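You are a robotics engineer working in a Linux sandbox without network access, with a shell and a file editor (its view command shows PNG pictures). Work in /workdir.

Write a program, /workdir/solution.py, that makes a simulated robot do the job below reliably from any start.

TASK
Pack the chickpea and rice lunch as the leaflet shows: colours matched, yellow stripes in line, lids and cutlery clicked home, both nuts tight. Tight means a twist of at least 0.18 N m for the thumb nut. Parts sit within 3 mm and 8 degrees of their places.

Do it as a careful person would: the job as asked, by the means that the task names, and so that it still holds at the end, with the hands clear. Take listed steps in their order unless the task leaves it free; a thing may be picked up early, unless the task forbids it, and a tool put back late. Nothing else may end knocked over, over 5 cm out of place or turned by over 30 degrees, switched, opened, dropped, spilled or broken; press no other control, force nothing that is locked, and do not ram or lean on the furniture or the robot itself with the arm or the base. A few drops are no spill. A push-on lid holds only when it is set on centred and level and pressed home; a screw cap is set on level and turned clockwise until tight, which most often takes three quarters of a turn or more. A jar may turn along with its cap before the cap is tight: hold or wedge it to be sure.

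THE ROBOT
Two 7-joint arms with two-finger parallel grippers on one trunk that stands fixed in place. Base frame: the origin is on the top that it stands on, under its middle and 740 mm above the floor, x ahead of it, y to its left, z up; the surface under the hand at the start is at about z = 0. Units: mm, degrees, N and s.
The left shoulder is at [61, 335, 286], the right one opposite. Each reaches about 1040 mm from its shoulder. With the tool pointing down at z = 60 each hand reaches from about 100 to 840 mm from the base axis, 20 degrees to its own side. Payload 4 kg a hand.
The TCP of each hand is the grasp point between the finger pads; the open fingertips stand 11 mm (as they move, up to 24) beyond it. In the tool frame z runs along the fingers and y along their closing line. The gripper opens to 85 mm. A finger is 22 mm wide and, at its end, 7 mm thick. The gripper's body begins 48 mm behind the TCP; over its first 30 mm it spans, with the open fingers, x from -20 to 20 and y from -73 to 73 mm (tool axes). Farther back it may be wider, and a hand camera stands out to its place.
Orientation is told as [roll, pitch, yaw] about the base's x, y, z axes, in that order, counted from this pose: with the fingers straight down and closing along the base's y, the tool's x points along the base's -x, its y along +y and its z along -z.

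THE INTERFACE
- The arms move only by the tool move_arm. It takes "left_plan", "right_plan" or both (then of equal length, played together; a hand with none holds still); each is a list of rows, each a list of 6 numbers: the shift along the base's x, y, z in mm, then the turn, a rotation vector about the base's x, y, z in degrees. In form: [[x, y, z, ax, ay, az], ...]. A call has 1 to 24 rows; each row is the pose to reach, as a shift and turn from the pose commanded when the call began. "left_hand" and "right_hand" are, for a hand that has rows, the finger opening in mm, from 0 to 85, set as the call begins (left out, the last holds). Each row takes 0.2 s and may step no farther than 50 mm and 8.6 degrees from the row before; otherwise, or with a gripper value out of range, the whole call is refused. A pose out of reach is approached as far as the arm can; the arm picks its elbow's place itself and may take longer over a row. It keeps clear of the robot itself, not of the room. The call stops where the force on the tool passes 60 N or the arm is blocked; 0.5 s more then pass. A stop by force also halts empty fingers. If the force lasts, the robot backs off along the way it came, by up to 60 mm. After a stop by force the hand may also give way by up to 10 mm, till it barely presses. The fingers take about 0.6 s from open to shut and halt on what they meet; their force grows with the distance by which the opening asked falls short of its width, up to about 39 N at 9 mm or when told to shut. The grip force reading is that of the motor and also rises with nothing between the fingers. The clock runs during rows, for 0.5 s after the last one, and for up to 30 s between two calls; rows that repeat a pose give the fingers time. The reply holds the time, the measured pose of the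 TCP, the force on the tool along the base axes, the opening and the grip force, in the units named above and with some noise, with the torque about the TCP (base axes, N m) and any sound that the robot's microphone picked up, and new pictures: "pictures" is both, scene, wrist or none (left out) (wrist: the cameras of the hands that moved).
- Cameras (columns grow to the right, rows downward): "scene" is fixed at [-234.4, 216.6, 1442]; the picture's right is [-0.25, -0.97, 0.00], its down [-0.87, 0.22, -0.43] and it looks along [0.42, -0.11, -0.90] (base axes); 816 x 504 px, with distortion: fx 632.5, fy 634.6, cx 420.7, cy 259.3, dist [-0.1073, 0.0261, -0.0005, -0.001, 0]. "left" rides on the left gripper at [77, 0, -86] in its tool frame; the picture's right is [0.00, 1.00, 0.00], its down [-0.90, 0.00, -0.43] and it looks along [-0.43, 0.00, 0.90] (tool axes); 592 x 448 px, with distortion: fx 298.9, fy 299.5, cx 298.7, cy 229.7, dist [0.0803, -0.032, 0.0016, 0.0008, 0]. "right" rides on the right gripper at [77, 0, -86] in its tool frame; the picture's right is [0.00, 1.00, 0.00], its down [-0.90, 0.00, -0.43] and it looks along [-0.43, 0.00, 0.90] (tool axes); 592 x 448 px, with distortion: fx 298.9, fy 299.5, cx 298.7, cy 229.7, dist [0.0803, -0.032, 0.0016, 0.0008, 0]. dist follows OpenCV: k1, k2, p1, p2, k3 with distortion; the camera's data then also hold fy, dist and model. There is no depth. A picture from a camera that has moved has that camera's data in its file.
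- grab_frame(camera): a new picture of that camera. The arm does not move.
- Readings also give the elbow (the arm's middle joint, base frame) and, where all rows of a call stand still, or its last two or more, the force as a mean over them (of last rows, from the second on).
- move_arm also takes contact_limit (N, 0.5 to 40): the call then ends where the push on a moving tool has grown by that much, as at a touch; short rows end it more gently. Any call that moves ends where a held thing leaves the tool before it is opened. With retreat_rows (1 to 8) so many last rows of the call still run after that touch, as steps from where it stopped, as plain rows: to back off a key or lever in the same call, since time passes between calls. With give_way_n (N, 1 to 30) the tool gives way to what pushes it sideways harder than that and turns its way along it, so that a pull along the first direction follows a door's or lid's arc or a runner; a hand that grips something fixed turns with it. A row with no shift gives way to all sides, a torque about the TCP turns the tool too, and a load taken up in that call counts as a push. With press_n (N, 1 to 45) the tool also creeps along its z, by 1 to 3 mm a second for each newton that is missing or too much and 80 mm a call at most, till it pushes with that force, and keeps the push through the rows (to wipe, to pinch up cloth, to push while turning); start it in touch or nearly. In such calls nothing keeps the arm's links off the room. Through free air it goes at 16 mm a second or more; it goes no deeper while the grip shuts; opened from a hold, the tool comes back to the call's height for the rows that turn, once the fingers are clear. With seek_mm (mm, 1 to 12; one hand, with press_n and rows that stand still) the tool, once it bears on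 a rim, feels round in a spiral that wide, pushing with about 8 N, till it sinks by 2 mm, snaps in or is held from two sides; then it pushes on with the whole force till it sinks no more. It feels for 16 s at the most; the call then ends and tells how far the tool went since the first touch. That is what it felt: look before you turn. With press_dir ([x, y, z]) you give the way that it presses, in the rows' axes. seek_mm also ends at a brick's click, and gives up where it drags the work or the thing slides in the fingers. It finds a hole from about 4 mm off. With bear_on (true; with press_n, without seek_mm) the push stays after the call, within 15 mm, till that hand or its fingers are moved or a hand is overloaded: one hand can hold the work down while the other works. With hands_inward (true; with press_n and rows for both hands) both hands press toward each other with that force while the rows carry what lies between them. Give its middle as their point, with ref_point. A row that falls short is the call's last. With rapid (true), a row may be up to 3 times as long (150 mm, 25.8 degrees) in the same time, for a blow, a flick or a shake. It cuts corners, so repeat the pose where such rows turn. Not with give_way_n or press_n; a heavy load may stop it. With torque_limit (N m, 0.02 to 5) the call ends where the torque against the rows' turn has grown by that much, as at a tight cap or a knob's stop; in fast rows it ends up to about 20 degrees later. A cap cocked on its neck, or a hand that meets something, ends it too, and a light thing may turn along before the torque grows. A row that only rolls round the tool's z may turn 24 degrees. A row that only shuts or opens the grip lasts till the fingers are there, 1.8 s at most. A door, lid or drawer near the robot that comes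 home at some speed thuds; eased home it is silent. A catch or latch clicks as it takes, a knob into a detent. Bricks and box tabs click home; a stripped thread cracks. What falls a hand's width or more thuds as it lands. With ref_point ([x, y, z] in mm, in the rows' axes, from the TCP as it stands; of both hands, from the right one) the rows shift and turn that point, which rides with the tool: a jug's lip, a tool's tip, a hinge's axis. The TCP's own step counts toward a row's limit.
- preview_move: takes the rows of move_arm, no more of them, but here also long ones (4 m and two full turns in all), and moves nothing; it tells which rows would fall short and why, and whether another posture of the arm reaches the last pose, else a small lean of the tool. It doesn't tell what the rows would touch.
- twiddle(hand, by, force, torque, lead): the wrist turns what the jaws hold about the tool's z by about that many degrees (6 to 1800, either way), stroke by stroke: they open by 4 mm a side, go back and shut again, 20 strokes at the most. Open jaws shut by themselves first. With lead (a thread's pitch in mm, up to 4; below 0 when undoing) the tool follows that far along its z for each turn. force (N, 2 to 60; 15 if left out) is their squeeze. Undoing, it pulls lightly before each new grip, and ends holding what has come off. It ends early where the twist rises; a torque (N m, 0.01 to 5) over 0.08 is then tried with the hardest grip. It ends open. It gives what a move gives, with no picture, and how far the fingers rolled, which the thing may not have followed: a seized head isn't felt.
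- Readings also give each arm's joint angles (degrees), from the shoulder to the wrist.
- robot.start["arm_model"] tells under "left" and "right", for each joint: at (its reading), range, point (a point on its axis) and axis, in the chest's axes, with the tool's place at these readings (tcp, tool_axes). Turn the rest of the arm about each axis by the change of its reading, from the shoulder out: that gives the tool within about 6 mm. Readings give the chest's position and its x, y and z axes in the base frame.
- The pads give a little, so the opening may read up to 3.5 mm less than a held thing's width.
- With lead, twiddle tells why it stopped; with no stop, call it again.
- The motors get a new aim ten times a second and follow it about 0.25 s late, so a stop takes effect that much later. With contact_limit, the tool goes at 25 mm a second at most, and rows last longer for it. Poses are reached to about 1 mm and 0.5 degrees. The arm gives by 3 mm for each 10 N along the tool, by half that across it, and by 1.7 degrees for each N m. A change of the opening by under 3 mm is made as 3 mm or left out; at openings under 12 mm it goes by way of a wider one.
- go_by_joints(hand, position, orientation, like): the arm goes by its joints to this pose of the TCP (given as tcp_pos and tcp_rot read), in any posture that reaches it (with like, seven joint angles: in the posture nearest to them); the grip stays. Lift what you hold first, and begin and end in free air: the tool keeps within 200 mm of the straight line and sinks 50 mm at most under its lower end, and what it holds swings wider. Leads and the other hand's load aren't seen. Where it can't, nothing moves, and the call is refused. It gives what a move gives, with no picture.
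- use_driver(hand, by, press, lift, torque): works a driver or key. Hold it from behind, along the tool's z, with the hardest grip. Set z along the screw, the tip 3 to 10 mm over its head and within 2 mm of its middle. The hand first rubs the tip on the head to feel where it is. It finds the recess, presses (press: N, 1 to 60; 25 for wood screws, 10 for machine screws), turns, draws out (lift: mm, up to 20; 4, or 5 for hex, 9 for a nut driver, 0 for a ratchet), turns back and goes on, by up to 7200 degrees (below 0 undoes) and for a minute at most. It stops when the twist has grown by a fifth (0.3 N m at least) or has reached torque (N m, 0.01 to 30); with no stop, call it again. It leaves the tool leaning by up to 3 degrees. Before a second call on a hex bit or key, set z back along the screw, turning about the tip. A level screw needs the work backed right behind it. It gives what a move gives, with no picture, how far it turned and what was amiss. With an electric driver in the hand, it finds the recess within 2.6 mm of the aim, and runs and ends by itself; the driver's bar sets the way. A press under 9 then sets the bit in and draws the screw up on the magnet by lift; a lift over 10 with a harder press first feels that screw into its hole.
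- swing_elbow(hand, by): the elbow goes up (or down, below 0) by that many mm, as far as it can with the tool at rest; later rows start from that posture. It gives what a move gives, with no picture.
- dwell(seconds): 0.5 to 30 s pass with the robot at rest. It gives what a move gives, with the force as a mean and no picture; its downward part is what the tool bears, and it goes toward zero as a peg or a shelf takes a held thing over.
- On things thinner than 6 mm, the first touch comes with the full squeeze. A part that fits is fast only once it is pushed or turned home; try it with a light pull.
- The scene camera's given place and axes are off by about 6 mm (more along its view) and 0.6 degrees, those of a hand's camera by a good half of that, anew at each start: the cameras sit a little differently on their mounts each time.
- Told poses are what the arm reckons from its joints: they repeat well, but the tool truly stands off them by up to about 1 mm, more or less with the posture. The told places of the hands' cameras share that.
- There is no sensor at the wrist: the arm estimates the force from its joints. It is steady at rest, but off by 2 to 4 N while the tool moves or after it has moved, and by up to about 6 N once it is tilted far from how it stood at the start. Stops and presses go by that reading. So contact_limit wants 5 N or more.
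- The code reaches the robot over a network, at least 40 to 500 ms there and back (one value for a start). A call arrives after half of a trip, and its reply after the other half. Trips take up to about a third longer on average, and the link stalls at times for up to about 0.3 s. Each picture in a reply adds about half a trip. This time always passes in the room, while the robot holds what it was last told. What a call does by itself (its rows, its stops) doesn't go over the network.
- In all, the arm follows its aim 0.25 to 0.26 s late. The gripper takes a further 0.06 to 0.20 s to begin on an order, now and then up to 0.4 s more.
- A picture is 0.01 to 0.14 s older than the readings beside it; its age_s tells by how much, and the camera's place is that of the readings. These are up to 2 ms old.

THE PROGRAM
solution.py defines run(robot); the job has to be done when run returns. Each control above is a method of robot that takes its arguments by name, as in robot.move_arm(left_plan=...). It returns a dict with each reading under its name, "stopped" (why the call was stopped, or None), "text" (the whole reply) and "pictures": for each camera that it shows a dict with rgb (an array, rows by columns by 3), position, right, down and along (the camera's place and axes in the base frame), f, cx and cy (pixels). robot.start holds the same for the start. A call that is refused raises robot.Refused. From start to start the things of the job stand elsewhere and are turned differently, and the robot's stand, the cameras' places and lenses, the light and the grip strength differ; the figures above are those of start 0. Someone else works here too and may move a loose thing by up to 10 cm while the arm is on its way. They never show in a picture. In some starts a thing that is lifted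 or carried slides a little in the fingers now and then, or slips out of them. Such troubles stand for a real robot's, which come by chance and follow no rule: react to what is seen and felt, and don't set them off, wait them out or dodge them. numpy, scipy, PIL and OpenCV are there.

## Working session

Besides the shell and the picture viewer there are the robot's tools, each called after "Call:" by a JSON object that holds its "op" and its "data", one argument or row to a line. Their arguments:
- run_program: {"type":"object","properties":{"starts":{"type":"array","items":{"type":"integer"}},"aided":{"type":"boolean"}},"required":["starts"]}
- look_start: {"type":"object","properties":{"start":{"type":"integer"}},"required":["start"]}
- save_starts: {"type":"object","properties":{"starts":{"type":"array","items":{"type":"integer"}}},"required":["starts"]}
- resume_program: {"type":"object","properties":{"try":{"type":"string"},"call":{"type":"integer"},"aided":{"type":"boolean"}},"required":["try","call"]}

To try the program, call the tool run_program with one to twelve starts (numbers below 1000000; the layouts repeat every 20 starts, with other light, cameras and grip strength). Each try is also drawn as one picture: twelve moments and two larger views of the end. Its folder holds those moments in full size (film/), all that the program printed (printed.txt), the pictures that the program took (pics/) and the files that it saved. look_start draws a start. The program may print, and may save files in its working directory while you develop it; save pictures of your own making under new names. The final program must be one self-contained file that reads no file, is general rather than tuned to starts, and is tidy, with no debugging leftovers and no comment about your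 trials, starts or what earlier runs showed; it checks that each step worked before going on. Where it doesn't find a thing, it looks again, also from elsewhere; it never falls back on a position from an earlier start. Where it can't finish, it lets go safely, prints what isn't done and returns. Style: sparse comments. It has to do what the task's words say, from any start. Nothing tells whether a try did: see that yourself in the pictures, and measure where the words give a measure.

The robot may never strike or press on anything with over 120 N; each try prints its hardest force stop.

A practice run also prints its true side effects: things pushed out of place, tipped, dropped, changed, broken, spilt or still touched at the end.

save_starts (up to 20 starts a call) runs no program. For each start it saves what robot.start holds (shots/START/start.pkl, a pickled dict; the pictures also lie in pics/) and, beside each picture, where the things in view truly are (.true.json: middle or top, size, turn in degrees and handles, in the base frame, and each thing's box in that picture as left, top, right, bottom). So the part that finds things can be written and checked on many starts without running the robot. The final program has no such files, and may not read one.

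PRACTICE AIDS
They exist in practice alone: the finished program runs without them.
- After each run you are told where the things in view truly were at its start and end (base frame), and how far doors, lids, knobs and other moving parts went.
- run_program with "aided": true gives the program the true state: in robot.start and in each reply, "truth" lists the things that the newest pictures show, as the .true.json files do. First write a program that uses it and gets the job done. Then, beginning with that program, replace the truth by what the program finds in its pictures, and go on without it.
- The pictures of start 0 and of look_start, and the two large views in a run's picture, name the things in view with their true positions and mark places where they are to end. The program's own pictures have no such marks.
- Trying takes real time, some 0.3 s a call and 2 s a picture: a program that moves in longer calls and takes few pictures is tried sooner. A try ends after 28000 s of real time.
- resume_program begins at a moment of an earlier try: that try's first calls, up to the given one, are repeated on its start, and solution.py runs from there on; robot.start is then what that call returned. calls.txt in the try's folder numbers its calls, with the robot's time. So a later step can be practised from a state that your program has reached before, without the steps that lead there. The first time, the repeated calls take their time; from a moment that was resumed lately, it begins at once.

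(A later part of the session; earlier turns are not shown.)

```bash
cd /workdir && ls && cat build.py && wc -l src/*.py
```

```text
base.py
build.py
cs.py
e1.py
e2.py
e3.py
ed.py
ex1.py
hs.py
hs2.py
lg.sh
lib.py
mkresume.py
mont.py
mount0.pkl
mount0b.pkl
pics
runs
sfm.py
shape.py
shape2.py
shots
sm.sh
solution.py
src
start0
sv.py
synth.py
t1.py
t10.py
t11.py
t12.py
t13.py
t14.py
t15.py
t16.py
t17.py
t18.py
t19.py
t2.py
t20.py
t21.py
t22.py
t23.py
t24.py
t25.py
t26.py
t27.py
t28.py
t29.py
t3.py
t30.py
t31.py
t32.py
t33.py
t34.py
t35.py
t36.py
t37.py
t38.py
t4.py
t40.py
t41.py
t42.py
t43.py
t44.py
t45.py
t46.py
t47.py
t48.py
t49.py
t5.py
t6.py
t7.py
t8.py
t9.py
th.py
tl.py
tm.py
v
import sys,os,re
ORDER=['head','geo','parts','vis','find','arm','plan','look','job']
def source(extra=()):
    return '\n\n'.join(open(f'/workdir/src/{n}.py').read() for n in list(ORDER)+list(extra) if os.path.exists(f'/workdir/src/{n}.py'))
if __name__=='__main__':
    s=source(sys.argv[1:])
    if not sys.argv[1:]: s=re.sub(r'(?m)^ *note\(.*\n','',s)
    compile(s,'solution.py','exec')
    open('/workdir/solution.py','w').write(s)
   247 src/arm.py
   187 src/find.py
   214 src/geo.py
    11 src/head.py
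   464 src/job.py
   208 src/look.py
   105 src/parts.py
   149 src/plan.py
   252 src/vis.py
    14 src/x_fault.py
    35 src/x_lean.py
    56 src/x_log.py
    59 src/x_mech.py
    22 src/x_nut.py
    26 src/x_reach.py
    16 src/x_resume.py
    63 src/x_scramble.py
    13 src/x_survey.py
    69 src/x_tip.py
  2210 total
```

```bash
cd /workdir && cat src/head.py src/geo.py src/parts.py
```

```text
"""Packs the chickpea and rice lunch box in the order of its leaflet."""
import copy
from collections import namedtuple
from contextlib import contextmanager, suppress
from functools import lru_cache
from itertools import product

import cv2
import numpy as np
from numpy.linalg import inv
from scipy.spatial.transform import Rotation
# ---------------------------------------------------------------- geometry

def shift(x=0.0, y=0.0, z=0.0):
    T = np.eye(4)
    T[:3, 3] = x, y, z
    return T


def twist(move=(0, 0, 0), degrees=(0, 0, 0)):
    T = shift(*move)
    T[:3, :3] = cv2.Rodrigues(np.radians(np.asarray(degrees, float)))[0]
    return T


def turn(x=0.0, y=0.0, z=0.0):
    return twist(degrees=(x, y, z))


def apply(T, points):
    return np.asarray(points, float) @ T[:3, :3].T + T[:3, 3]


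def rotvec(T):
    return Rotation.from_matrix(T[:3, :3]).as_rotvec(degrees=True)


def wrap(degrees, period=360.0):
    return (degrees + period / 2) % period - period / 2


def yaw_of(T):
    """Heading of a frame, read from its y axis."""
    return np.degrees(np.arctan2(-T[0, 1], T[1, 1]))


def tilt_of(T):
    return np.degrees(np.arccos(np.clip(T[2, 2], -1, 1)))


def distance(A, B):
    return np.linalg.norm(A[:3, 3] - B[:3, 3])


def angle(A, B):
    return np.linalg.norm(rotvec(A @ inv(B)))


def levelled(T, z=None):
    return shift(T[0, 3], T[1, 3], T[2, 3] if z is None else z) @ turn(z=yaw_of(T))


def rounded(length, width, radius):
    corners = []
    for k, (sx, sy) in enumerate(((1, 1), (-1, 1), (-1, -1), (1, -1))):
        a = np.radians(np.linspace(90 * k, 90 * k + 90, 13))
        corners.append(np.c_[sx * (length / 2 - radius) + radius * np.cos(a),
                             sy * (width / 2 - radius) + radius * np.sin(a)])
    return np.vstack(corners)


def oval(length, width=None):
    a = np.radians(np.arange(0, 360, 6))
    return np.c_[length / 2 * np.cos(a), (width or length) / 2 * np.sin(a)]


FACETS = np.c_[np.cos(np.radians(np.arange(0, 360, 15))), np.sin(np.radians(np.arange(0, 360, 15)))]


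class Solid:
    """A convex outline drawn out along z; with a wall it is an open cup. Without a colour it shows no edges."""

    def __init__(self, outline, low, high, colour=None, at=None, wall=0.0, floor=0.0, hole=False):
        self.outline = np.asarray(outline, float)
        self.low, self.high, self.colour = low, high, colour
        self.wall, self.floor, self.hole = wall, floor, hole
        self.at = np.eye(4) if at is None else at
        self.reach = (self.outline @ FACETS.T).max(0)
        self.middle = apply(self.at, np.r_[self.outline.mean(0), (low + high) / 2])
        self.radius = np.hypot(np.linalg.norm(self.outline - self.outline.mean(0), axis=1).max(), (high - low) / 2)
        sides = np.roll(self.outline, -1, 0) - self.outline
        length = np.linalg.norm(sides, axis=1)
        ends = np.cumsum(length)
        count = int(np.clip(ends[-1] / 3, 12, 120))
        along = (np.arange(count) + 0.5) * ends[-1] / count
        k = np.searchsorted(ends, along)
        self.tangents = sides[k] / length[k, None]
        self.points = self.outline[k] + self.tangents * (along - ends[k] + length[k])[:, None]
        self.normals = np.c_[self.tangents[:, 1], -self.tangents[:, 0]]

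    def clearance(self, pose, points):
        """Distance of the points from the solid, negative inside."""
        p = apply(inv(pose @ self.at), points)
        side = (p[:, :2] @ FACETS.T - self.reach).max(1)
        rise = np.maximum(p[:, 2] - self.high, self.low - p[:, 2])
        outer = np.hypot(np.maximum(side, 0), np.maximum(rise, 0)) + np.minimum(np.maximum(side, rise), 0)
        if self.wall:
            outer = np.maximum(outer, np.minimum(-side - self.wall, p[:, 2] - self.low - self.floor))
        return outer

    def hides(self, pose, points, eye, grow=0.0):
        """Which of the points the solid hides from the eye."""
        back = inv(pose @ self.at)
        p = apply(back, points)
        d = apply(back, eye) - p
        rate = d[:, :2] @ FACETS.T
        rate[np.abs(rate) < 1e-9] = 1e-9
        room = self.reach - p[:, :2] @ FACETS.T
        dz = np.where(np.abs(d[:, 2]) < 1e-9, 1e-9, d[:, 2])
        t0, t1 = (self.low - grow - p[:, 2]) / dz, (self.high + grow - p[:, 2]) / dz
        first = np.maximum(np.minimum(t0, t1), 0.6 / np.linalg.norm(d, axis=1))
        last = np.minimum(np.maximum(t0, t1), 1)

        def span(offset):
            t = (room + offset) / rate
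            return (np.maximum(first, np.where(rate < 0, t, -1).max(1)),
                    np.minimum(last, np.where(rate > 0, t, 2).min(1)))

        a, b = span(grow)
        if not self.wall:
            return b > a
        c, e = span(-self.wall - grow)
        sunk = np.minimum(p[:, 2] + a * dz, p[:, 2] + b * dz) < self.low + self.floor - 0.5
        return (b > a) & ((c > a + 1e-6) | (e < b - 1e-6) | sunk)

    def skin(self, step=8.0):
        rim = self.points[::max(1, int(step / 3))]
        levels = np.linspace(self.low, self.high, int(np.ceil((self.high - self.low) / step)) + 1)
        return apply(self.at, np.vstack([np.c_[rim, np.full(len(rim), z)] for z in levels]))

    def edges(self, eye):
        """Edge points that face the eye, with their tangents, outward directions and kinds."""
        eye = apply(inv(self.at), eye)
        sight = eye[:2] - self.points
        lean = (sight * self.normals).sum(1) / np.hypot(np.linalg.norm(sight, axis=1), eye[2] - self.high)
        wall = self.wall * (eye[2] > self.high)
        pixel = np.linalg.norm(eye) / 300
        depth = lean * (self.high - self.low) / pixel
        found = []

        def add(keep, z, kind, inset=0.0, out=1, up=0):
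            zero = np.zeros(keep.sum())
            found.append((np.c_[(self.points - inset * self.normals)[keep], zero + z],
                          np.c_[self.tangents[keep], zero], np.c_[out * self.normals[keep], zero + up], zero + kind))

        if self.hole:
            add(np.full(len(lean), eye[2] > self.high), self.high, CREASE, out=-1)
        else:
            for z, up in ((self.high, 1), (self.low, -1)):
                facing = up * (eye[2] - z) > 0
                add((lean <= 0) == facing, z, OUTLINE if facing else FOOT, up=up)
                if facing and up * self.at[2, 2] > 0.5 and not 0 < wall <= 2 * pixel:
                    add(depth > 3, z, CREASE)
            if wall > 2 * pixel:
                add(lean < -0.05, self.high, CREASE, wall, -1)
            if wall:
                add((lean > 0) & (depth + wall / pixel > 1.5), self.high, LIP, wall, -1)
            ray = self.outline - eye[:2]
            aim = ray.mean(0)
            if self.high - self.low > 8 and np.linalg.norm(aim) > 1 and (eye[:2] @ FACETS.T > self.reach + 2).any():
                bearing = np.arctan2(aim[0] * ray[:, 1] - aim[1] * ray[:, 0], ray @ aim)
                z = np.arange(self.low + 2.5, self.high - 2, 3.0)
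                for k, sign in ((bearing.argmax(), 1), (bearing.argmin(), -1)):
                    out = sign * np.array([-ray[k, 1], ray[k, 0], 0]) / np.linalg.norm(ray[k])
                    found.append((np.c_[np.tile(self.outline[k], (len(z), 1)), z], np.tile([0, 0, 1.0], (len(z), 1)),
                                  np.tile(out, (len(z), 1)), np.full(len(z), OUTLINE)))
        points, tangents, outward, kinds = (np.concatenate(f) for f in zip(*found))
        R = self.at[:3, :3]
        return apply(self.at, points), tangents @ R.T, outward @ R.T, kinds.astype(int)


OUTLINE, FOOT, CREASE, LIP = range(4)


def block(x0, x1, y0, y1, z0, z1, colour=None, radius=0.3):
    return Solid(rounded(x1 - x0, y1 - y0, radius), z0, z1, colour, shift((x0 + x1) / 2, (y0 + y1) / 2))


def carried(solids, frame):
    """Copies of the solids in another frame."""
    frames = {id(s.at): frame @ s.at for s in solids}
    copies = [copy.copy(s) for s in solids]
    for solid in copies:
        solid.at, solid.middle = frames[id(solid.at)], apply(frame, solid.middle)
    return copies


def fingertip(gap):
    """How far the fingertips stand beyond the TCP."""
    return np.sqrt(57.5 ** 2 - (gap / 2 - 5.7) ** 2) - 33


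@lru_cache(None)
def fingers(gap):
    """The solids of the hand that its camera can see, in the tool frame."""
    tip, half = fingertip(gap), gap / 2

    def side(profile, width):
        upright = np.array([[0, 0, 1, 0], [1, 0, 0, 0], [0, 1, 0, 0], [0, 0, 0, 1.0]])
        return [Solid(profile, -width / 2, width / 2, at=flip @ upright) for flip in (np.eye(4), turn(z=180))]

    return (side([(half, tip - 38), (half + 8, tip - 38), (half + 7, tip), (half, tip)], 22)
            + side([(half + 5, tip - 50), (half + 14, tip - 50), (half + 12, tip - 22), (half + 7, tip - 10),
                    (half + 5, tip - 10)], 16)
            + side([(half + 2, tip - 52), (half + 28, tip - 58), (half + 31, tip - 50), (half + 13, tip - 32),
                    (half + 2, tip - 38)], 28)
            + side([(8, -84), (68, -92), (half + 31, tip - 52), (half + 2, tip - 42)], 28)
            + side([(7, -84), (20, -90), (half + 14, tip - 47), (half + 2, tip - 40)], 40)
            + [block(-22, 22, -40, 40, -90, -62)])


@lru_cache(None)
def gripper(gap):
    return fingers(gap) + [Solid(oval(78), -150, -76), Solid(oval(94), -330, -145), block(35, 106, -26, 26, -128, -66),
                           block(-58, -30, -15, 15, -128, -85), block(30, 70, -46, 46, -172, -145)]
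# ---------------------------------------------------------------- the parts (origin: middle of the underside)

MAT = 6.0
ROD, ROD_TOP = 106.0, 128.0
DEEP, SHALLOW, FLOOR, PLATE, EAR = 62.0, 44.0, 4.0, 5.0, 8.0
FRAMES = {'white': -42.0, 'red': 42.0}
RINGS = {'orange': (45.0, 26.0), 'blue': (-45.0, 26.0), 'yellow': (45.0, -26.0), 'green': (-45.0, -26.0)}
CLIPS = {'black': 36.0, 'white': -36.0}
CUTLERY = ('fork', 'spoon')
CONTENTS = {'red tub': ('red', 'orange'), 'white tub': ('grain',), 'orange pot': ('orange', 'red'),
            'blue pot': ('blue', 'cream'), 'yellow pot': ('yellow', 'cream')}
# The ways in which a fallen part can lie, each turned so that the fingers close along y.
ON_END, ON_TOP, ON_SIDE = (lie @ turn(z=90) for lie in (turn(y=90), turn(y=180), turn(x=90)))
LIES = {'tub': (ON_END, ON_TOP, ON_SIDE), **dict.fromkeys(('lid', 'pot', 'cap', 'nut'), (ON_END, ON_TOP))}
TURNS = {0: range(0, 360, 15), 180: (0, 180), 360: (0,)}


def shapes(kind, colour):
    body = rounded(186, 116, 7)
    ends = [shift(-ROD), shift(ROD)]

    def ears(height):
        return [Solid(oval(size), 0, height, 'teal', at, hole=size < 10) for size in (21.4, 7.7) for at in ends]

    if kind == 'rods':
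        return [Solid(oval(5.4), 114, ROD_TOP - 0.3, 'steel', at) for at in ends]
    if kind == 'deep':
        return ([Solid(body, 0, DEEP, 'teal', wall=2.4, floor=FLOOR)]
                + [Solid(rounded(61, 106, 1), FLOOR, 10, c, shift(x), wall=3.4) for c, x in FRAMES.items()]
                + [Solid(rounded(25, 24.5, 6), 0, 10, 'teal', at) for at in ends]
                + [Solid(oval(5.4), 10, 114, None, at) for at in ends] + shapes('rods', 'steel'))
    if kind == 'shallow':
        return ([Solid(body, 0, SHALLOW, 'teal', wall=2.4, floor=FLOOR)] + ears(9.5)
                + [Solid(oval(45.4), FLOOR, 10, c, shift(*at), wall=2.8) for c, at in RINGS.items()])
    if kind == 'cover':
        return ([Solid(body, 0, PLATE - 0.3, 'teal')] + ears(EAR)
                + [block(-44.4, 44.4, -6, 6, 26, 35, 'teal', 2), block(-43, -33, -6, 6, 5, 26), block(33, 43, -6, 6, 5, 26)]
                + [block(-12, 12, -58.4, -49, 5.2, 5.6, 'yellow')]
                + [block(x - 5, x + 5, y + dy - 1.3, y + dy + 1.3, PLATE, 13.5, c)
                   for c, y in CLIPS.items() for x in (-55, 8) for dy in (-9, 9)])
    if kind == 'tub':
        return [Solid(rounded(52, 98, 4), 0, 46, colour, wall=1.4, floor=38)]
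    if kind == 'lid':
        return [Solid(rounded(57.3, 103.3, 1), 0, 12, colour)]
    if kind == 'pot':
        return [Solid(oval(38), 0, 30, colour, wall=1.2, floor=25)]
    if kind == 'cap':
        return [Solid(oval(42.6), 0, 12, colour)]
    if kind == 'nut':
        at = np.eye(4)
        return [Solid(oval(size), 4.5, 15.7, colour, at, hole=size < 10) for size in (26.5, 6.7)] + [Solid(oval(14), 0, 4.5, 'steel')]
    if kind == 'spoon':
        return [block(-65, 23, -7, 7, 3, 10, colour, 2), block(-64, 23, -6, 6, 0, 2.5),
                Solid(oval(44.5, 31), 9.5, 11, colour, shift(43.5))]
    return [block(-65, 22, -6.7, 6.7, 1.5, 10, colour, 2),
            Solid([(20, -6), (34, -11.5), (65, -11.5), (65, 11.5), (34, 11.5), (20, 6)], 2, 5, colour)]


class Part:
    def __init__(self, kind, colour):
        self.kind, self.colour = kind, colour
        self.name = kind if colour == 'teal' or kind in ('nut', *CUTLERY) else f'{colour} {kind}'
        self.pose = self.last = None
        self.lay(np.eye(4))

    def lay(self, lie):
        """Models the part as it lies when turned like this."""
        solids = shapes(self.kind, self.colour)
        skin = apply(lie, np.vstack([s.skin() for s in solids if not s.hole and s.high - s.low > 1]))
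        self.tipped = tilt_of(lie) > 1
        foot = np.r_[(skin.min(0) + skin.max(0))[:2] / 2, skin[:, 2].min()] * self.tipped
        self.lie, self.skin = shift(*-foot) @ lie, skin - foot
        self.solids = carried(solids, self.lie)
        self.height = float(self.skin[:, 2].max()) if self.tipped else solids[0].high
        self.radius = np.linalg.norm(self.skin[:, :2], axis=1).max()
        self.period = {'tub': 180, 'lid': 180, 'pot': 0, 'cap': 0, 'nut': 0}.get(self.kind, 360) if lie[0, 2] < 0.5 else 360
        self.looks = CONTENTS.get(self.name, (self.colour,))
        if self.tipped:
            self.looks = tuple({self.colour, *self.looks} - {'grain'})
        return self

    def flip(self):
        """Takes the part to lie with its top on the other side."""
        if abs(self.lie[2, 2]) < 0.5:
            self.pose = self.pose @ turn(z=180)
        else:
            self.lay(np.eye(4) if self.tipped else ON_TOP).pose = self.pose @ turn(z=90)

    def lose(self, pose):
        self.pose, self.last = None, pose


class Assembly:
    """Parts that stand together, in the frame of the first."""

    def __init__(self, parts):
        self.colour, self.looks, self.height = parts[0].colour, parts[0].looks, parts[0].height
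        self.solids = [s for part in parts for s in carried(part.solids, inv(parts[0].pose) @ part.pose)]


def kit():
    return ([Part(kind, 'teal') for kind in ('deep', 'shallow', 'cover')]
            + [Part(kind, colour) for kind in ('lid', 'tub') for colour in FRAMES]
            + [Part(kind, colour) for kind in ('cap', 'pot') for colour in RINGS]
            + [Part('spoon', 'white'), Part('fork', 'black'), Part('nut', 'black'), Part('nut', 'black')])
```

```bash
cd /workdir && cat src/vis.py src/find.py
```

```text
# ---------------------------------------------------------------- pictures

CAMERA = shift(76.8, 0, -86.3) @ np.array([[0, -0.9026, -0.4305, 0], [1, 0, 0, 0], [0, -0.4305, 0.9026, 0], [0, 0, 0, 1]])
HUES = {'red': (-38, 22, 0.30), 'orange': (28, 69, 0.33), 'yellow': (71, 112, 0.36), 'green': (122, 172, 0.33),
        'teal': (176, 218, 0.30), 'blue': (222, 268, 0.40)}


def ramp(value, start, end):
    return np.clip((value - start) / (end - start), 0, 1)


def tones(rgb):
    """Red over green, green over blue and brightness, as logarithms."""
    log = np.log(np.asarray(rgb, np.float32) + 6)
    return np.stack([log[..., 0] - log[..., 1], log[..., 1] - log[..., 2], log.mean(-1)], -1)


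def likeness(tone, colour):
    """How much tones, taken relative to the mat's, look like the colour."""
    a, b, light = tone[..., 0], tone[..., 1], tone[..., 2]
    if colour in HUES:
        start, end, strength = HUES[colour]
        off = np.abs(wrap(np.degrees(np.arctan2(b, a)) - (start + end) / 2))
        return ramp(off - (end - start) / 2, 5, -5) * ramp(np.hypot(a, b), strength - 0.1, strength + 0.1)
    if colour == 'steel':
        return ramp(a, -0.25, -0.12) * ramp(light, -0.7, -0.4)
    if colour == 'cream':
        return ramp(light, 0.25, 0.45) * ramp(a, 0.15, 0.05)
    if colour == 'mat':
        return ramp(np.hypot(a, b), 0.11, 0.06) * ramp(np.abs(light + 0.2), 0.6, 0.45)
    if colour == 'wood':
        return ramp(a, 0.06, 0.12) * ramp(np.hypot(a - 0.15, b - 0.05), 0.25, 0.18)
    if colour == 'paper':
        return ramp(np.hypot(a + 0.05, b + 0.1), 0.25, 0.18) * ramp(light, 0.15, 0.3)
    grey = ramp(np.hypot(a + 0.1, b + 0.16), 0.34, 0.2)
    if colour == 'white':
        return grey * ramp(light - 2.5 * np.clip(b, -0.15, 0.1), 0.15, 0.55)
    return grey * ramp(light + 1.5 * np.clip(b, -0.2, 0), -0.4, -0.7)


class View:
    """A picture of a hand's camera. The mount is the hand's own array, so calibration reaches earlier views."""

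    def __init__(self, picture, tcp, gap, mount, mat):
        self.rgb = np.asarray(picture['rgb'], np.float32)
        self.focal = np.array([picture['f'], picture.get('fy', picture['f'])])
        self.centre = np.array([picture['cx'], picture['cy']])
        self.dist = np.asarray(picture.get('dist', np.zeros(5)), float)
        axes = np.stack([picture['right'], picture['down'], picture['along']], 1)
        self.tool = shift(*tcp)
        self.tool[:3, :3] = Rotation.from_matrix(axes @ CAMERA[:3, :3].T).as_matrix()
        self.gap, self.mount = int(round(gap)), mount
        self.mat = self.mat_tone(mat)
        self.masks, self.load = {}, []

    def mat_tone(self, usual):
        tone = tones(cv2.resize(self.rgb[:int(0.58 * len(self.rgb))], None, fx=0.2, fy=0.2,
                                interpolation=cv2.INTER_AREA)).reshape(-1, 3)
        found = np.array(usual, float)
        for width in (0.05, 0.04, 0.04):
            near = np.hypot(*(tone[:, :2] - found[:2]).T) < width
            if near.mean() < 0.08:
                return np.array(usual, float)
            found = np.r_[np.median(tone[near, :2], 0), np.percentile(tone[near, 2], 60)]
        return found

    @property
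    def pose(self):
        return self.tool @ CAMERA @ twist(self.mount[:3], self.mount[3:])

    def pixels(self, q):
        """Pixels of points given in the camera's frame."""
        depth = np.maximum(q[..., 2], 1.0)
        x, y = np.clip(q[..., 0] / depth, -1.5, 1.5), np.clip(q[..., 1] / depth, -1.5, 1.5)
        k1, k2, p1, p2, k3 = self.dist
        r = x * x + y * y
        gain = 1 + r * (k1 + r * (k2 + r * k3))
        return np.stack([x * gain + 2 * p1 * x * y + p2 * (r + 2 * x * x),
                         y * gain + 2 * p2 * x * y + p1 * (r + 2 * y * y)], -1) * self.focal + self.centre

    def project(self, points):
        return self.pixels(apply(inv(self.pose), points))

    def within(self, uv, border=3):
        size = np.array(self.rgb.shape[1::-1])
        return ((uv > border) & (uv < size - 1 - border)).all(-1)

    def sample(self, uv, image=None):
        uv = np.asarray(uv, np.float32)
        flat = uv.reshape(-1, uv.shape[-2], 2)
        image = self.rgb if image is None else image
        out = cv2.remap(image, flat[..., 0], flat[..., 1], cv2.INTER_LINEAR, borderMode=cv2.BORDER_REPLICATE)
        return out.reshape(uv.shape[:-1] + image.shape[2:])

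    def mask(self, colour):
        """An image of how much each pixel looks like the colour, or is clear of the hand."""
        if colour not in self.masks:
            if colour == 'clear':
                image = np.ones(self.rgb.shape[:2], np.float32)
                for solid in fingers(self.gap):
                    hull = cv2.convexHull(np.round(self.project(apply(self.tool, solid.skin()))).astype(np.int32))
                    cv2.fillConvexPoly(image, hull, 0)
                image = cv2.erode(image, np.ones((17, 17)))
            elif colour == 'grain':
                tone = tones(self.rgb) - self.mat
                down, across = np.gradient(cv2.GaussianBlur(tone[..., 2], (0, 0), 1))
                a, b, c = (cv2.GaussianBlur(k, (0, 0), 2.5) for k in (down * down, down * across, across * across))
                speckle = np.sqrt(np.maximum((a + c) / 2 - np.hypot((a - c) / 2, b), 0))
                off = np.linalg.norm((cv2.blur(tone, (5, 5)) - (0.04, 0.07, -0.05)) * (1, 1, 0.4), axis=-1)
                image = ramp(speckle - np.median(speckle), 0.006, 0.016) * ramp(off, 0.2, 0.12)
            else:
                image = likeness(tones(cv2.GaussianBlur(self.rgb, (0, 0), 0.7)) - self.mat, colour)
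            self.masks[colour] = np.uint8(255 * image + 0.5)
        return self.masks[colour] / np.float32(255)

    def clear(self, uv):
        return self.within(uv) * self.sample(uv, self.mask('clear'))

    def hidden(self, points, obstacles, grow=1.0):
        """Which points the hand, its load or the obstacles, pairs of a solid and its pose, hide."""
        eye = self.pose[:3, 3]
        rays = points - eye
        length = np.linalg.norm(rays, axis=1)
        out = np.zeros(len(points), bool)
        for solid, pose, margin in ([(s, self.tool, grow) for s in fingers(self.gap)]
                                    + [(s, p, 0.3) for s, p in [*obstacles, *self.load] if not s.hole]):
            to = apply(pose, solid.middle) - eye
            along = np.clip(rays @ to / length, 0, length)
            near = ~out & (to @ to - 2 * along * (rays @ to) / length + along ** 2 < (solid.radius + margin + 1) ** 2)
            if near.any():
                out[near] = solid.hides(pose, points[near], eye, margin)
        return out


def balance(views):
    """Sets one camera's views to the mat's tone, the commonest in the middle of the table, and returns it."""
    middle = np.array([(x, y, MAT) for x in range(280, 560, 15) for y in range(-100, 500, 15)], float)
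    spots = [(view, view.project(middle)[None]) for view in views]
    tone = np.vstack([tones(view.sample(uv, cv2.blur(view.rgb, (5, 5))))[view.clear(uv) > 0.5] for view, uv in spots])
    near = np.linalg.norm(tone[:, None, :2] - tone[:, :2], axis=-1) < 0.03
    usual = np.median(tone[near[near.sum(1).argmax()]], 0)
    for view in views:
        view.mat = view.mat_tone(usual)
    return np.median([view.mat for view in views], 0)


class Sighting:
    """The edges of a part that one view should show, and the edges that its picture does show near them."""

    def __init__(self, view, part, pose, obstacles=(), grow=1.0):
        self.view = view
        eye = apply(inv(pose), view.pose[:3, 3])
        found = []
        for solid in part.solids:
            if solid.colour:
                points, tangents, outward, kinds = solid.edges(eye)
                world = apply(pose, points)
                keep = view.within(view.project(world))
                if keep.any():
                    others = [(s, pose) for s in part.solids if s is not solid and not (solid.hole and s.at is solid.at)]
                    keep[keep] = ~view.hidden(world[keep], others + list(obstacles), grow)
                found.append([f[keep] for f in (points, tangents, outward, kinds, np.full(len(keep), solid.colour, 'U6'))])
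        self.points, self.tangents, self.outward, self.kinds, self.colours = (np.concatenate(f) for f in zip(*found))
        self.expected = len(self.points)
        self.foods = [c for c in part.looks if c not in (part.colour, 'grain')]

    def search(self, placed, reach):
        """Lists the likely edges across each model edge; placed takes the part into the camera's frame."""
        view = self.view
        self.start = view.pixels(apply(placed, self.points))
        along = view.pixels(apply(placed, self.points + 0.1 * self.tangents)) - self.start
        along /= np.linalg.norm(along, axis=1, keepdims=True) + 1e-12
        out = view.pixels(apply(placed, self.points + 0.1 * self.outward)) - self.start
        self.normals = np.c_[along[:, 1], -along[:, 0]]
        self.normals *= np.where((self.normals * out).sum(1) < 0, -1, 1)[:, None]
        steps = np.arange(-reach - 2, reach + 2.1, 0.5)
        line = self.start[:, None] + steps[None, :, None] * self.normals[:, None]
        colour = sum(view.sample(line + k * along[:, None]) for k in (-1.2, 0, 1.2)) / 3
        tone = tones(colour) - view.mat
        food = np.max([np.zeros(tone.shape[:2])] + [likeness(tone, name) for name in self.foods], 0)
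        like = food.copy()
        for name in set(self.colours):
            rows = self.colours == name
            like[rows] = np.maximum(like[rows], likeness(tone[rows], name))
        linear = (colour / 255) ** GAMMA
        slope = (linear[:, 5:-3] - linear[:, 3:-5]) + 0.5 * (linear[:, 6:-2] - linear[:, 2:-6])
        scale = np.maximum(linear[:, 6:-2], linear[:, 2:-6]).mean(-1) + 0.02
        rate = np.linalg.norm(slope, axis=-1)
        inside = np.maximum(like[:, :-8], like[:, 2:-6])
        outside = like[:, 8:]
        darker = ramp(-slope.sum(-1) / (rate + 1e-9), 0, 1)
        kinds = self.kinds[:, None]
        lip = np.maximum(inside * np.maximum(darker, 1 - outside), food[:, 8:] * (1 - food[:, :-8]))
        match = np.where(kinds == LIP, lip, inside * np.where(kinds == CREASE, darker, 1 - 0.6 * outside))
        contrast = rate / scale
        merit = contrast ** 2 / (contrast ** 2 + 0.2 ** 2) * (0.08 + 0.92 * match)
        peak = (rate[:, 1:-1] >= rate[:, :-2]) & (rate[:, 1:-1] > rate[:, 2:])
        merit = merit[:, 1:-1] * peak * (0.4 + 0.6 * rate[:, 1:-1] / (rate.max(1, keepdims=True) + 1e-9))
        best = np.argsort(-merit, 1)[:, :4]
        a, b, c = (np.take_along_axis(rate, best + k, 1) for k in range(3))
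        self.offsets = steps[5:-5][best] + 0.5 * np.clip(0.5 * (a - c) / np.minimum(a - 2 * b + c, -1e-9), -0.5, 0.5)
        self.merits = np.take_along_axis(merit, best, 1)

    def travel(self, placed):
        return ((self.view.pixels(apply(placed, self.points)) - self.start) * self.normals).sum(1)

    def pull(self, travel, blur):
        """For each edge point, how far the picture's edge lies from it and how much that counts."""
        miss = self.offsets - travel[:, None]
        weight = self.merits * np.exp(-0.5 * (miss / blur) ** 2)
        total = weight.sum(1)
        return (weight * miss).sum(1) / (total + 1e-9), total / (total + 0.25) * np.where(self.kinds == FOOT, 0.5, 1)

    def support(self, placed):
        miss = self.offsets - self.travel(placed)[:, None]
        return (np.minimum(self.merits / 0.5, 1) * np.exp(-0.5 * miss ** 2)).max(1)


GAMMA = 1.5


def align(look, place, spread, stages):
    """Fits parameters, whose prior is 0 +- spread, so that model edges meet the pictures' edges.

    look(x) gives the sightings, place(x) for each of them the part's pose in the camera's frame.
    Returns the parameters, the mean support of the edge points and their number."""
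    x, spread = np.zeros(len(spread)), np.asarray(spread, float)
    for blur in stages:
        sightings = look(x)
        used = [k for k, s in enumerate(sightings) if s.expected]
        if not used:
            return x, 0.0, 0
        placed = place(x)
        for k in used:
            sightings[k].search(placed[k], np.ceil(2.2 * blur + 1))

        def travels(at):
            poses = place(at)
            return [sightings[k].travel(poses[k]) for k in used]

        origin, base = x.copy(), travels(x)
        slopes = np.stack([np.concatenate(travels(x + 0.01 * e)) - np.concatenate(base) for e in np.eye(len(x))], 1) / 0.01
        cuts = np.cumsum([len(b) for b in base])[:-1]
        for _ in range(8):
            now = np.split(np.concatenate(base) + slopes @ (x - origin), cuts)
            miss, weight = (np.concatenate(v) for v in zip(*(sightings[k].pull(t, blur) for k, t in zip(used, now))))
            weight = weight / max(blur, 1.2) ** 2
            stiffness = slopes.T * weight @ slopes + np.diag(spread ** -2)
            x = x + np.linalg.solve(stiffness, slopes.T @ (weight * miss) - x / spread ** 2)
    placed = place(x)
    support = np.concatenate([sightings[k].support(placed[k]) for k in used])
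    return x, support.mean(), len(support)
# ---------------------------------------------------------------- finding things

CELL = 2.0
TABLE = (20.0, 720.0, -560.0, 820.0)
FLAT = (8, 8, 0.05, 0.03, 0.03, 8)
FREE = (8, 8, 4, 8, 8, 8)


class Chart:
    """A top-down map, drawn from several views."""

    def __init__(self, views, bounds=TABLE):
        self.views, self.corner = views, np.array(bounds[::2])
        self.x, self.y = np.meshgrid(np.arange(*bounds[:2], CELL), np.arange(*bounds[2:], CELL), indexing='ij')
        self.layers = {}

    def layer(self, z):
        """For each view, the cells' pixels at this height and how much they count."""
        if z not in self.layers:
            self.layers = dict(list(self.layers.items())[-1:])
            points = np.stack([self.x, self.y, np.full_like(self.x, z)], -1)
            self.layers[z] = []
            for view in self.views:
                uv = view.project(points).astype(np.float32)
                sight = view.pose[:3, 3] - points
                steep = sight[..., 2] / np.linalg.norm(sight, axis=-1)
                self.layers[z].append((uv, (view.clear(uv) * steep ** 4).astype(np.float16)))
        return self.layers[z]

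    def map(self, colours, levels):
        """Where the views show one of the colours at all these heights."""
        total, weights = np.zeros(self.x.shape, np.float32), np.full(self.x.shape, 1e-3, np.float32)
        for view, *layers in zip(self.views, *(self.layer(z) for z in levels)):
            image = np.minimum(sum(view.mask(c) for c in colours), 1)
            weight = np.min([np.float32(weight) for _, weight in layers], 0)
            total += weight * np.min([view.sample(uv, image) for uv, _ in layers], 0)
            weights += weight
        return total / weights

    def cells(self, points):
        index = np.round((np.asarray(points)[..., :2] - self.corner) / CELL).astype(int)
        return tuple(np.moveaxis(np.clip(index, 0, np.array(self.x.shape) - 1), -1, 0))

    def footprint(self, part, pose, grow=0.0):
        image = np.zeros(self.x.shape, np.uint8)
        hull = cv2.convexHull(np.stack(self.cells(apply(pose, part.skin))[::-1], 1).astype(np.int32))
        cv2.fillConvexPoly(image, hull, 1)
        if grow:
            cv2.polylines(image, [hull], True, 1, int(2 * grow / CELL))
        return image > 0

    def candidates(self, part, taken, level=MAT, count=4):
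        """Poses on this level where the map looks most like the part."""
        levels = [level + part.height - 4] + [level + 3] * (part.height > 20 and part.looks != ('grain',))
        image = self.map(part.looks, levels) * ~taken
        half = int(part.radius / CELL) + 7
        yaws = np.arange(0, 180 if part.colour == 'teal' else max(part.period, 1), 600 / max(part.radius, 60))
        scores = []
        for yaw in yaws:
            shape = np.zeros((2 * half + 1, 2 * half + 1), np.uint8)
            for solid in part.solids:
                corners = apply(turn(z=yaw), solid.skin(3))[:, 1::-1] / CELL + half
                cv2.fillConvexPoly(shape, cv2.convexHull(np.round(16 * corners).astype(np.int32)), 1, shift=4)
            band = cv2.dilate(shape, cv2.getStructuringElement(cv2.MORPH_ELLIPSE, (9, 9))) - shape
            scores.append(cv2.filter2D(image, -1, shape / shape.sum() - band / band.sum(), borderType=cv2.BORDER_CONSTANT))
        scores = np.array(scores)
        best, found = scores.max(0), []
        while len(found) < count and best.max() > 0.15:
            cell = np.unravel_index(best.argmax(), best.shape)
            pose = shift(self.x[cell], self.y[cell], level) @ turn(z=yaws[scores[:, cell[0], cell[1]].argmax()])
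            found.append((best[cell], pose))
            best[np.hypot(self.x - pose[0, 3], self.y - pose[1, 3]) < max(0.8 * part.radius, 25)] = 0
        return found


def fit(part, views, guess, spread, stages, obstacles=()):
    """The part's pose that suits the views best, and how well the pictures bear it out."""
    middle = shift(z=part.height / 2)
    cameras = [inv(v.pose) for v in views]

    def pose(x):
        return guess @ middle @ twist(x[:3], x[3:]) @ inv(middle)

    x, support, count = align(lambda x: [Sighting(v, part, pose(x), obstacles) for v in views],
                              lambda x: [c @ pose(x) for c in cameras], spread, stages)
    return pose(x), support * ramp(count, 0, 15)


def shown(view, part, pose, obstacles):
    """The share of the part that the view can show."""
    points = apply(pose, part.skin[::max(1, len(part.skin) // 24)])
    return np.mean(view.within(view.project(points)) & ~view.hidden(points, obstacles, 3))


def best_views(views, part, pose, obstacles, count=3):
    """The views of one hand that show most of the part."""
    merits = [shown(view, part, pose, obstacles) ** 2 / distance(view.pose, pose) for view in views]
    order = np.argsort(merits)[::-1]
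    first = views[order[0]]
    return [views[k] for k in order if views[k].mount is first.mount and merits[k] >= 0.5 * merits[order[0]]][:count]


def marks(part, views, pose):
    """How well the coloured marks on a tier or the cover agree with the pose."""
    total = 0.0
    for solid in part.solids:
        if solid.colour not in (None, 'teal'):
            top = np.c_[solid.points - 1.3 * solid.normals, np.full(len(solid.points), solid.high)]
            points = apply(pose @ solid.at, top)
            total += sum(v.sample(v.project(points)[None], v.mask(solid.colour)).mean() for v in views)
    return total


def flipped(part, view):
    """1 if the view shows a hollow face where a plain one should be or the reverse, -1 if not, 0 if it cannot tell."""
    solid = part.solids[0]
    eye = apply(inv(part.pose @ solid.at), view.pose[:3, 3])
    face = solid.high if eye[2] > solid.low else solid.low
    spokes = solid.points[:, None] - solid.normals[:, None] * np.arange(1.5, 9)[:, None]
    uv = view.project(apply(part.pose @ solid.at, np.insert(spokes, 2, face, axis=2)))
    if abs(eye[2] - face) < 0.3 * np.linalg.norm(eye) or view.clear(uv).mean() < 0.9:
        return 0
    shades = np.log(view.sample(uv, cv2.GaussianBlur(view.rgb, (0, 0), 0.7)) + 40)
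    hollow = np.median(np.ptp(shades, axis=1).max(-1)) > 0.22
    note('   relief', np.median(np.ptp(shades, axis=1).max(-1)), face, abs(eye[2] - face) / np.linalg.norm(eye))
    return 1 if hollow != ((face == solid.high) == (solid.wall > 0)) else -1


def spot(chart, part, obstacles, taken, levels):
    """The poses of the part that the chart's views bear out, each with its merit."""
    for score, guess in (offer for level in levels for offer in chart.candidates(part, taken, level)):
        views = best_views(chart.views, part, guess, obstacles)
        if part.colour == 'teal':
            pose = fit(part, views, guess, FLAT, (6, 3), obstacles)[0]
            pose = max((pose, pose @ turn(z=180)), key=lambda p: marks(part, views, p))
            pose, support = fit(part, views, pose, FLAT, (3, 1.5), obstacles)
            support += 0.2
        else:
            pose, support = fit(part, views, guess, FREE, (4, 2, 1), obstacles)
        top = apply(pose, [(0, 0, part.height)])
        buried = any(solid.clearance(at, top)[0] < -4 for solid, at in obstacles)
        if support > 0.45 and support + score > 0.85 and not buried:
            yield support + 0.3 * score - 0.05 * part.tipped, part, pose


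def search(chart, wanted, known, taken, levels=(MAT,)):
    """Gives poses to those wanted parts that the chart's views show on these levels; the surest go first."""
    obstacles = [(s, p.pose) for p in known for s in p.solids[:1]]
    taken = taken.copy()
    for part in known:
        taken |= chart.footprint(part, part.pose) & (MAT in levels)
    offers = [(*offer, part) for part in wanted
              for lie in (np.eye(4), *(() if part.last is None else LIES.get(part.kind, ())))
              for offer in spot(chart, copy.copy(part).lay(lie), obstacles, taken, levels)]
    for _, model, pose, part in sorted(offers, key=lambda offer: -offer[0]):
        shape = chart.footprint(model, pose)
        if part.pose is None and taken[shape].mean() < 0.3:
            part.lay(model.lie).pose = pose
            taken |= shape


class Ground:
    """The mat, the bare table and the leaflet, as the first survey shows them."""

    def __init__(self, chart):
        self.chart = Chart([])
        self.bare = cv2.medianBlur(chart.map(('wood',), (MAT,)), 5) > 0.6
        self.leaflet, self.behind = [], np.zeros(chart.x.shape, bool)
        paper = cv2.morphologyEx(np.uint8(chart.map(('paper',), (MAT,)) > 0.4), cv2.MORPH_CLOSE, np.ones((5, 5)))
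        count, labels, stats, _ = cv2.connectedComponentsWithStats(paper)
        widest = 1 + stats[1:, cv2.CC_STAT_WIDTH].argmax() if count > 1 else 0
        if widest and stats[widest, cv2.CC_STAT_WIDTH] * CELL > 250:
            sheet = labels == widest
            foot = np.percentile(np.where(sheet, chart.x, np.inf).min(0)[sheet.any(0)], 30)
            edge = chart.y[sheet & (np.abs(chart.x - foot - 6) < 7)]
            left, right = edge.max(), min(edge.min(), edge.max() - 420)
            profile = [(foot, 0), (foot + 200, 0), (foot + 200, 290), (foot + 90, 290)]
            self.leaflet = [(Solid(profile, -left, -right, at=turn(x=90)), np.eye(4))]
            self.behind = (chart.x > foot) & (chart.y < left + 0.5 * (chart.x - foot))
        patches = cv2.morphologyEx(np.uint8(chart.map(('mat',), (MAT,)) > 0.4), cv2.MORPH_OPEN, np.ones((9, 9)))
        _, labels, stats, _ = cv2.connectedComponentsWithStats(patches)
        for k in np.argsort(stats[1:, cv2.CC_STAT_AREA])[-1:]:
            patches = cv2.fillConvexPoly(0 * patches, cv2.convexHull(cv2.findNonZero(np.uint8(labels == k + 1))), 1)
        self.mat = (patches > 0) & ~self.bare & ~self.behind

    def level(self, points):
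        return np.where(self.bare[self.chart.cells(points)], 0, MAT)
```

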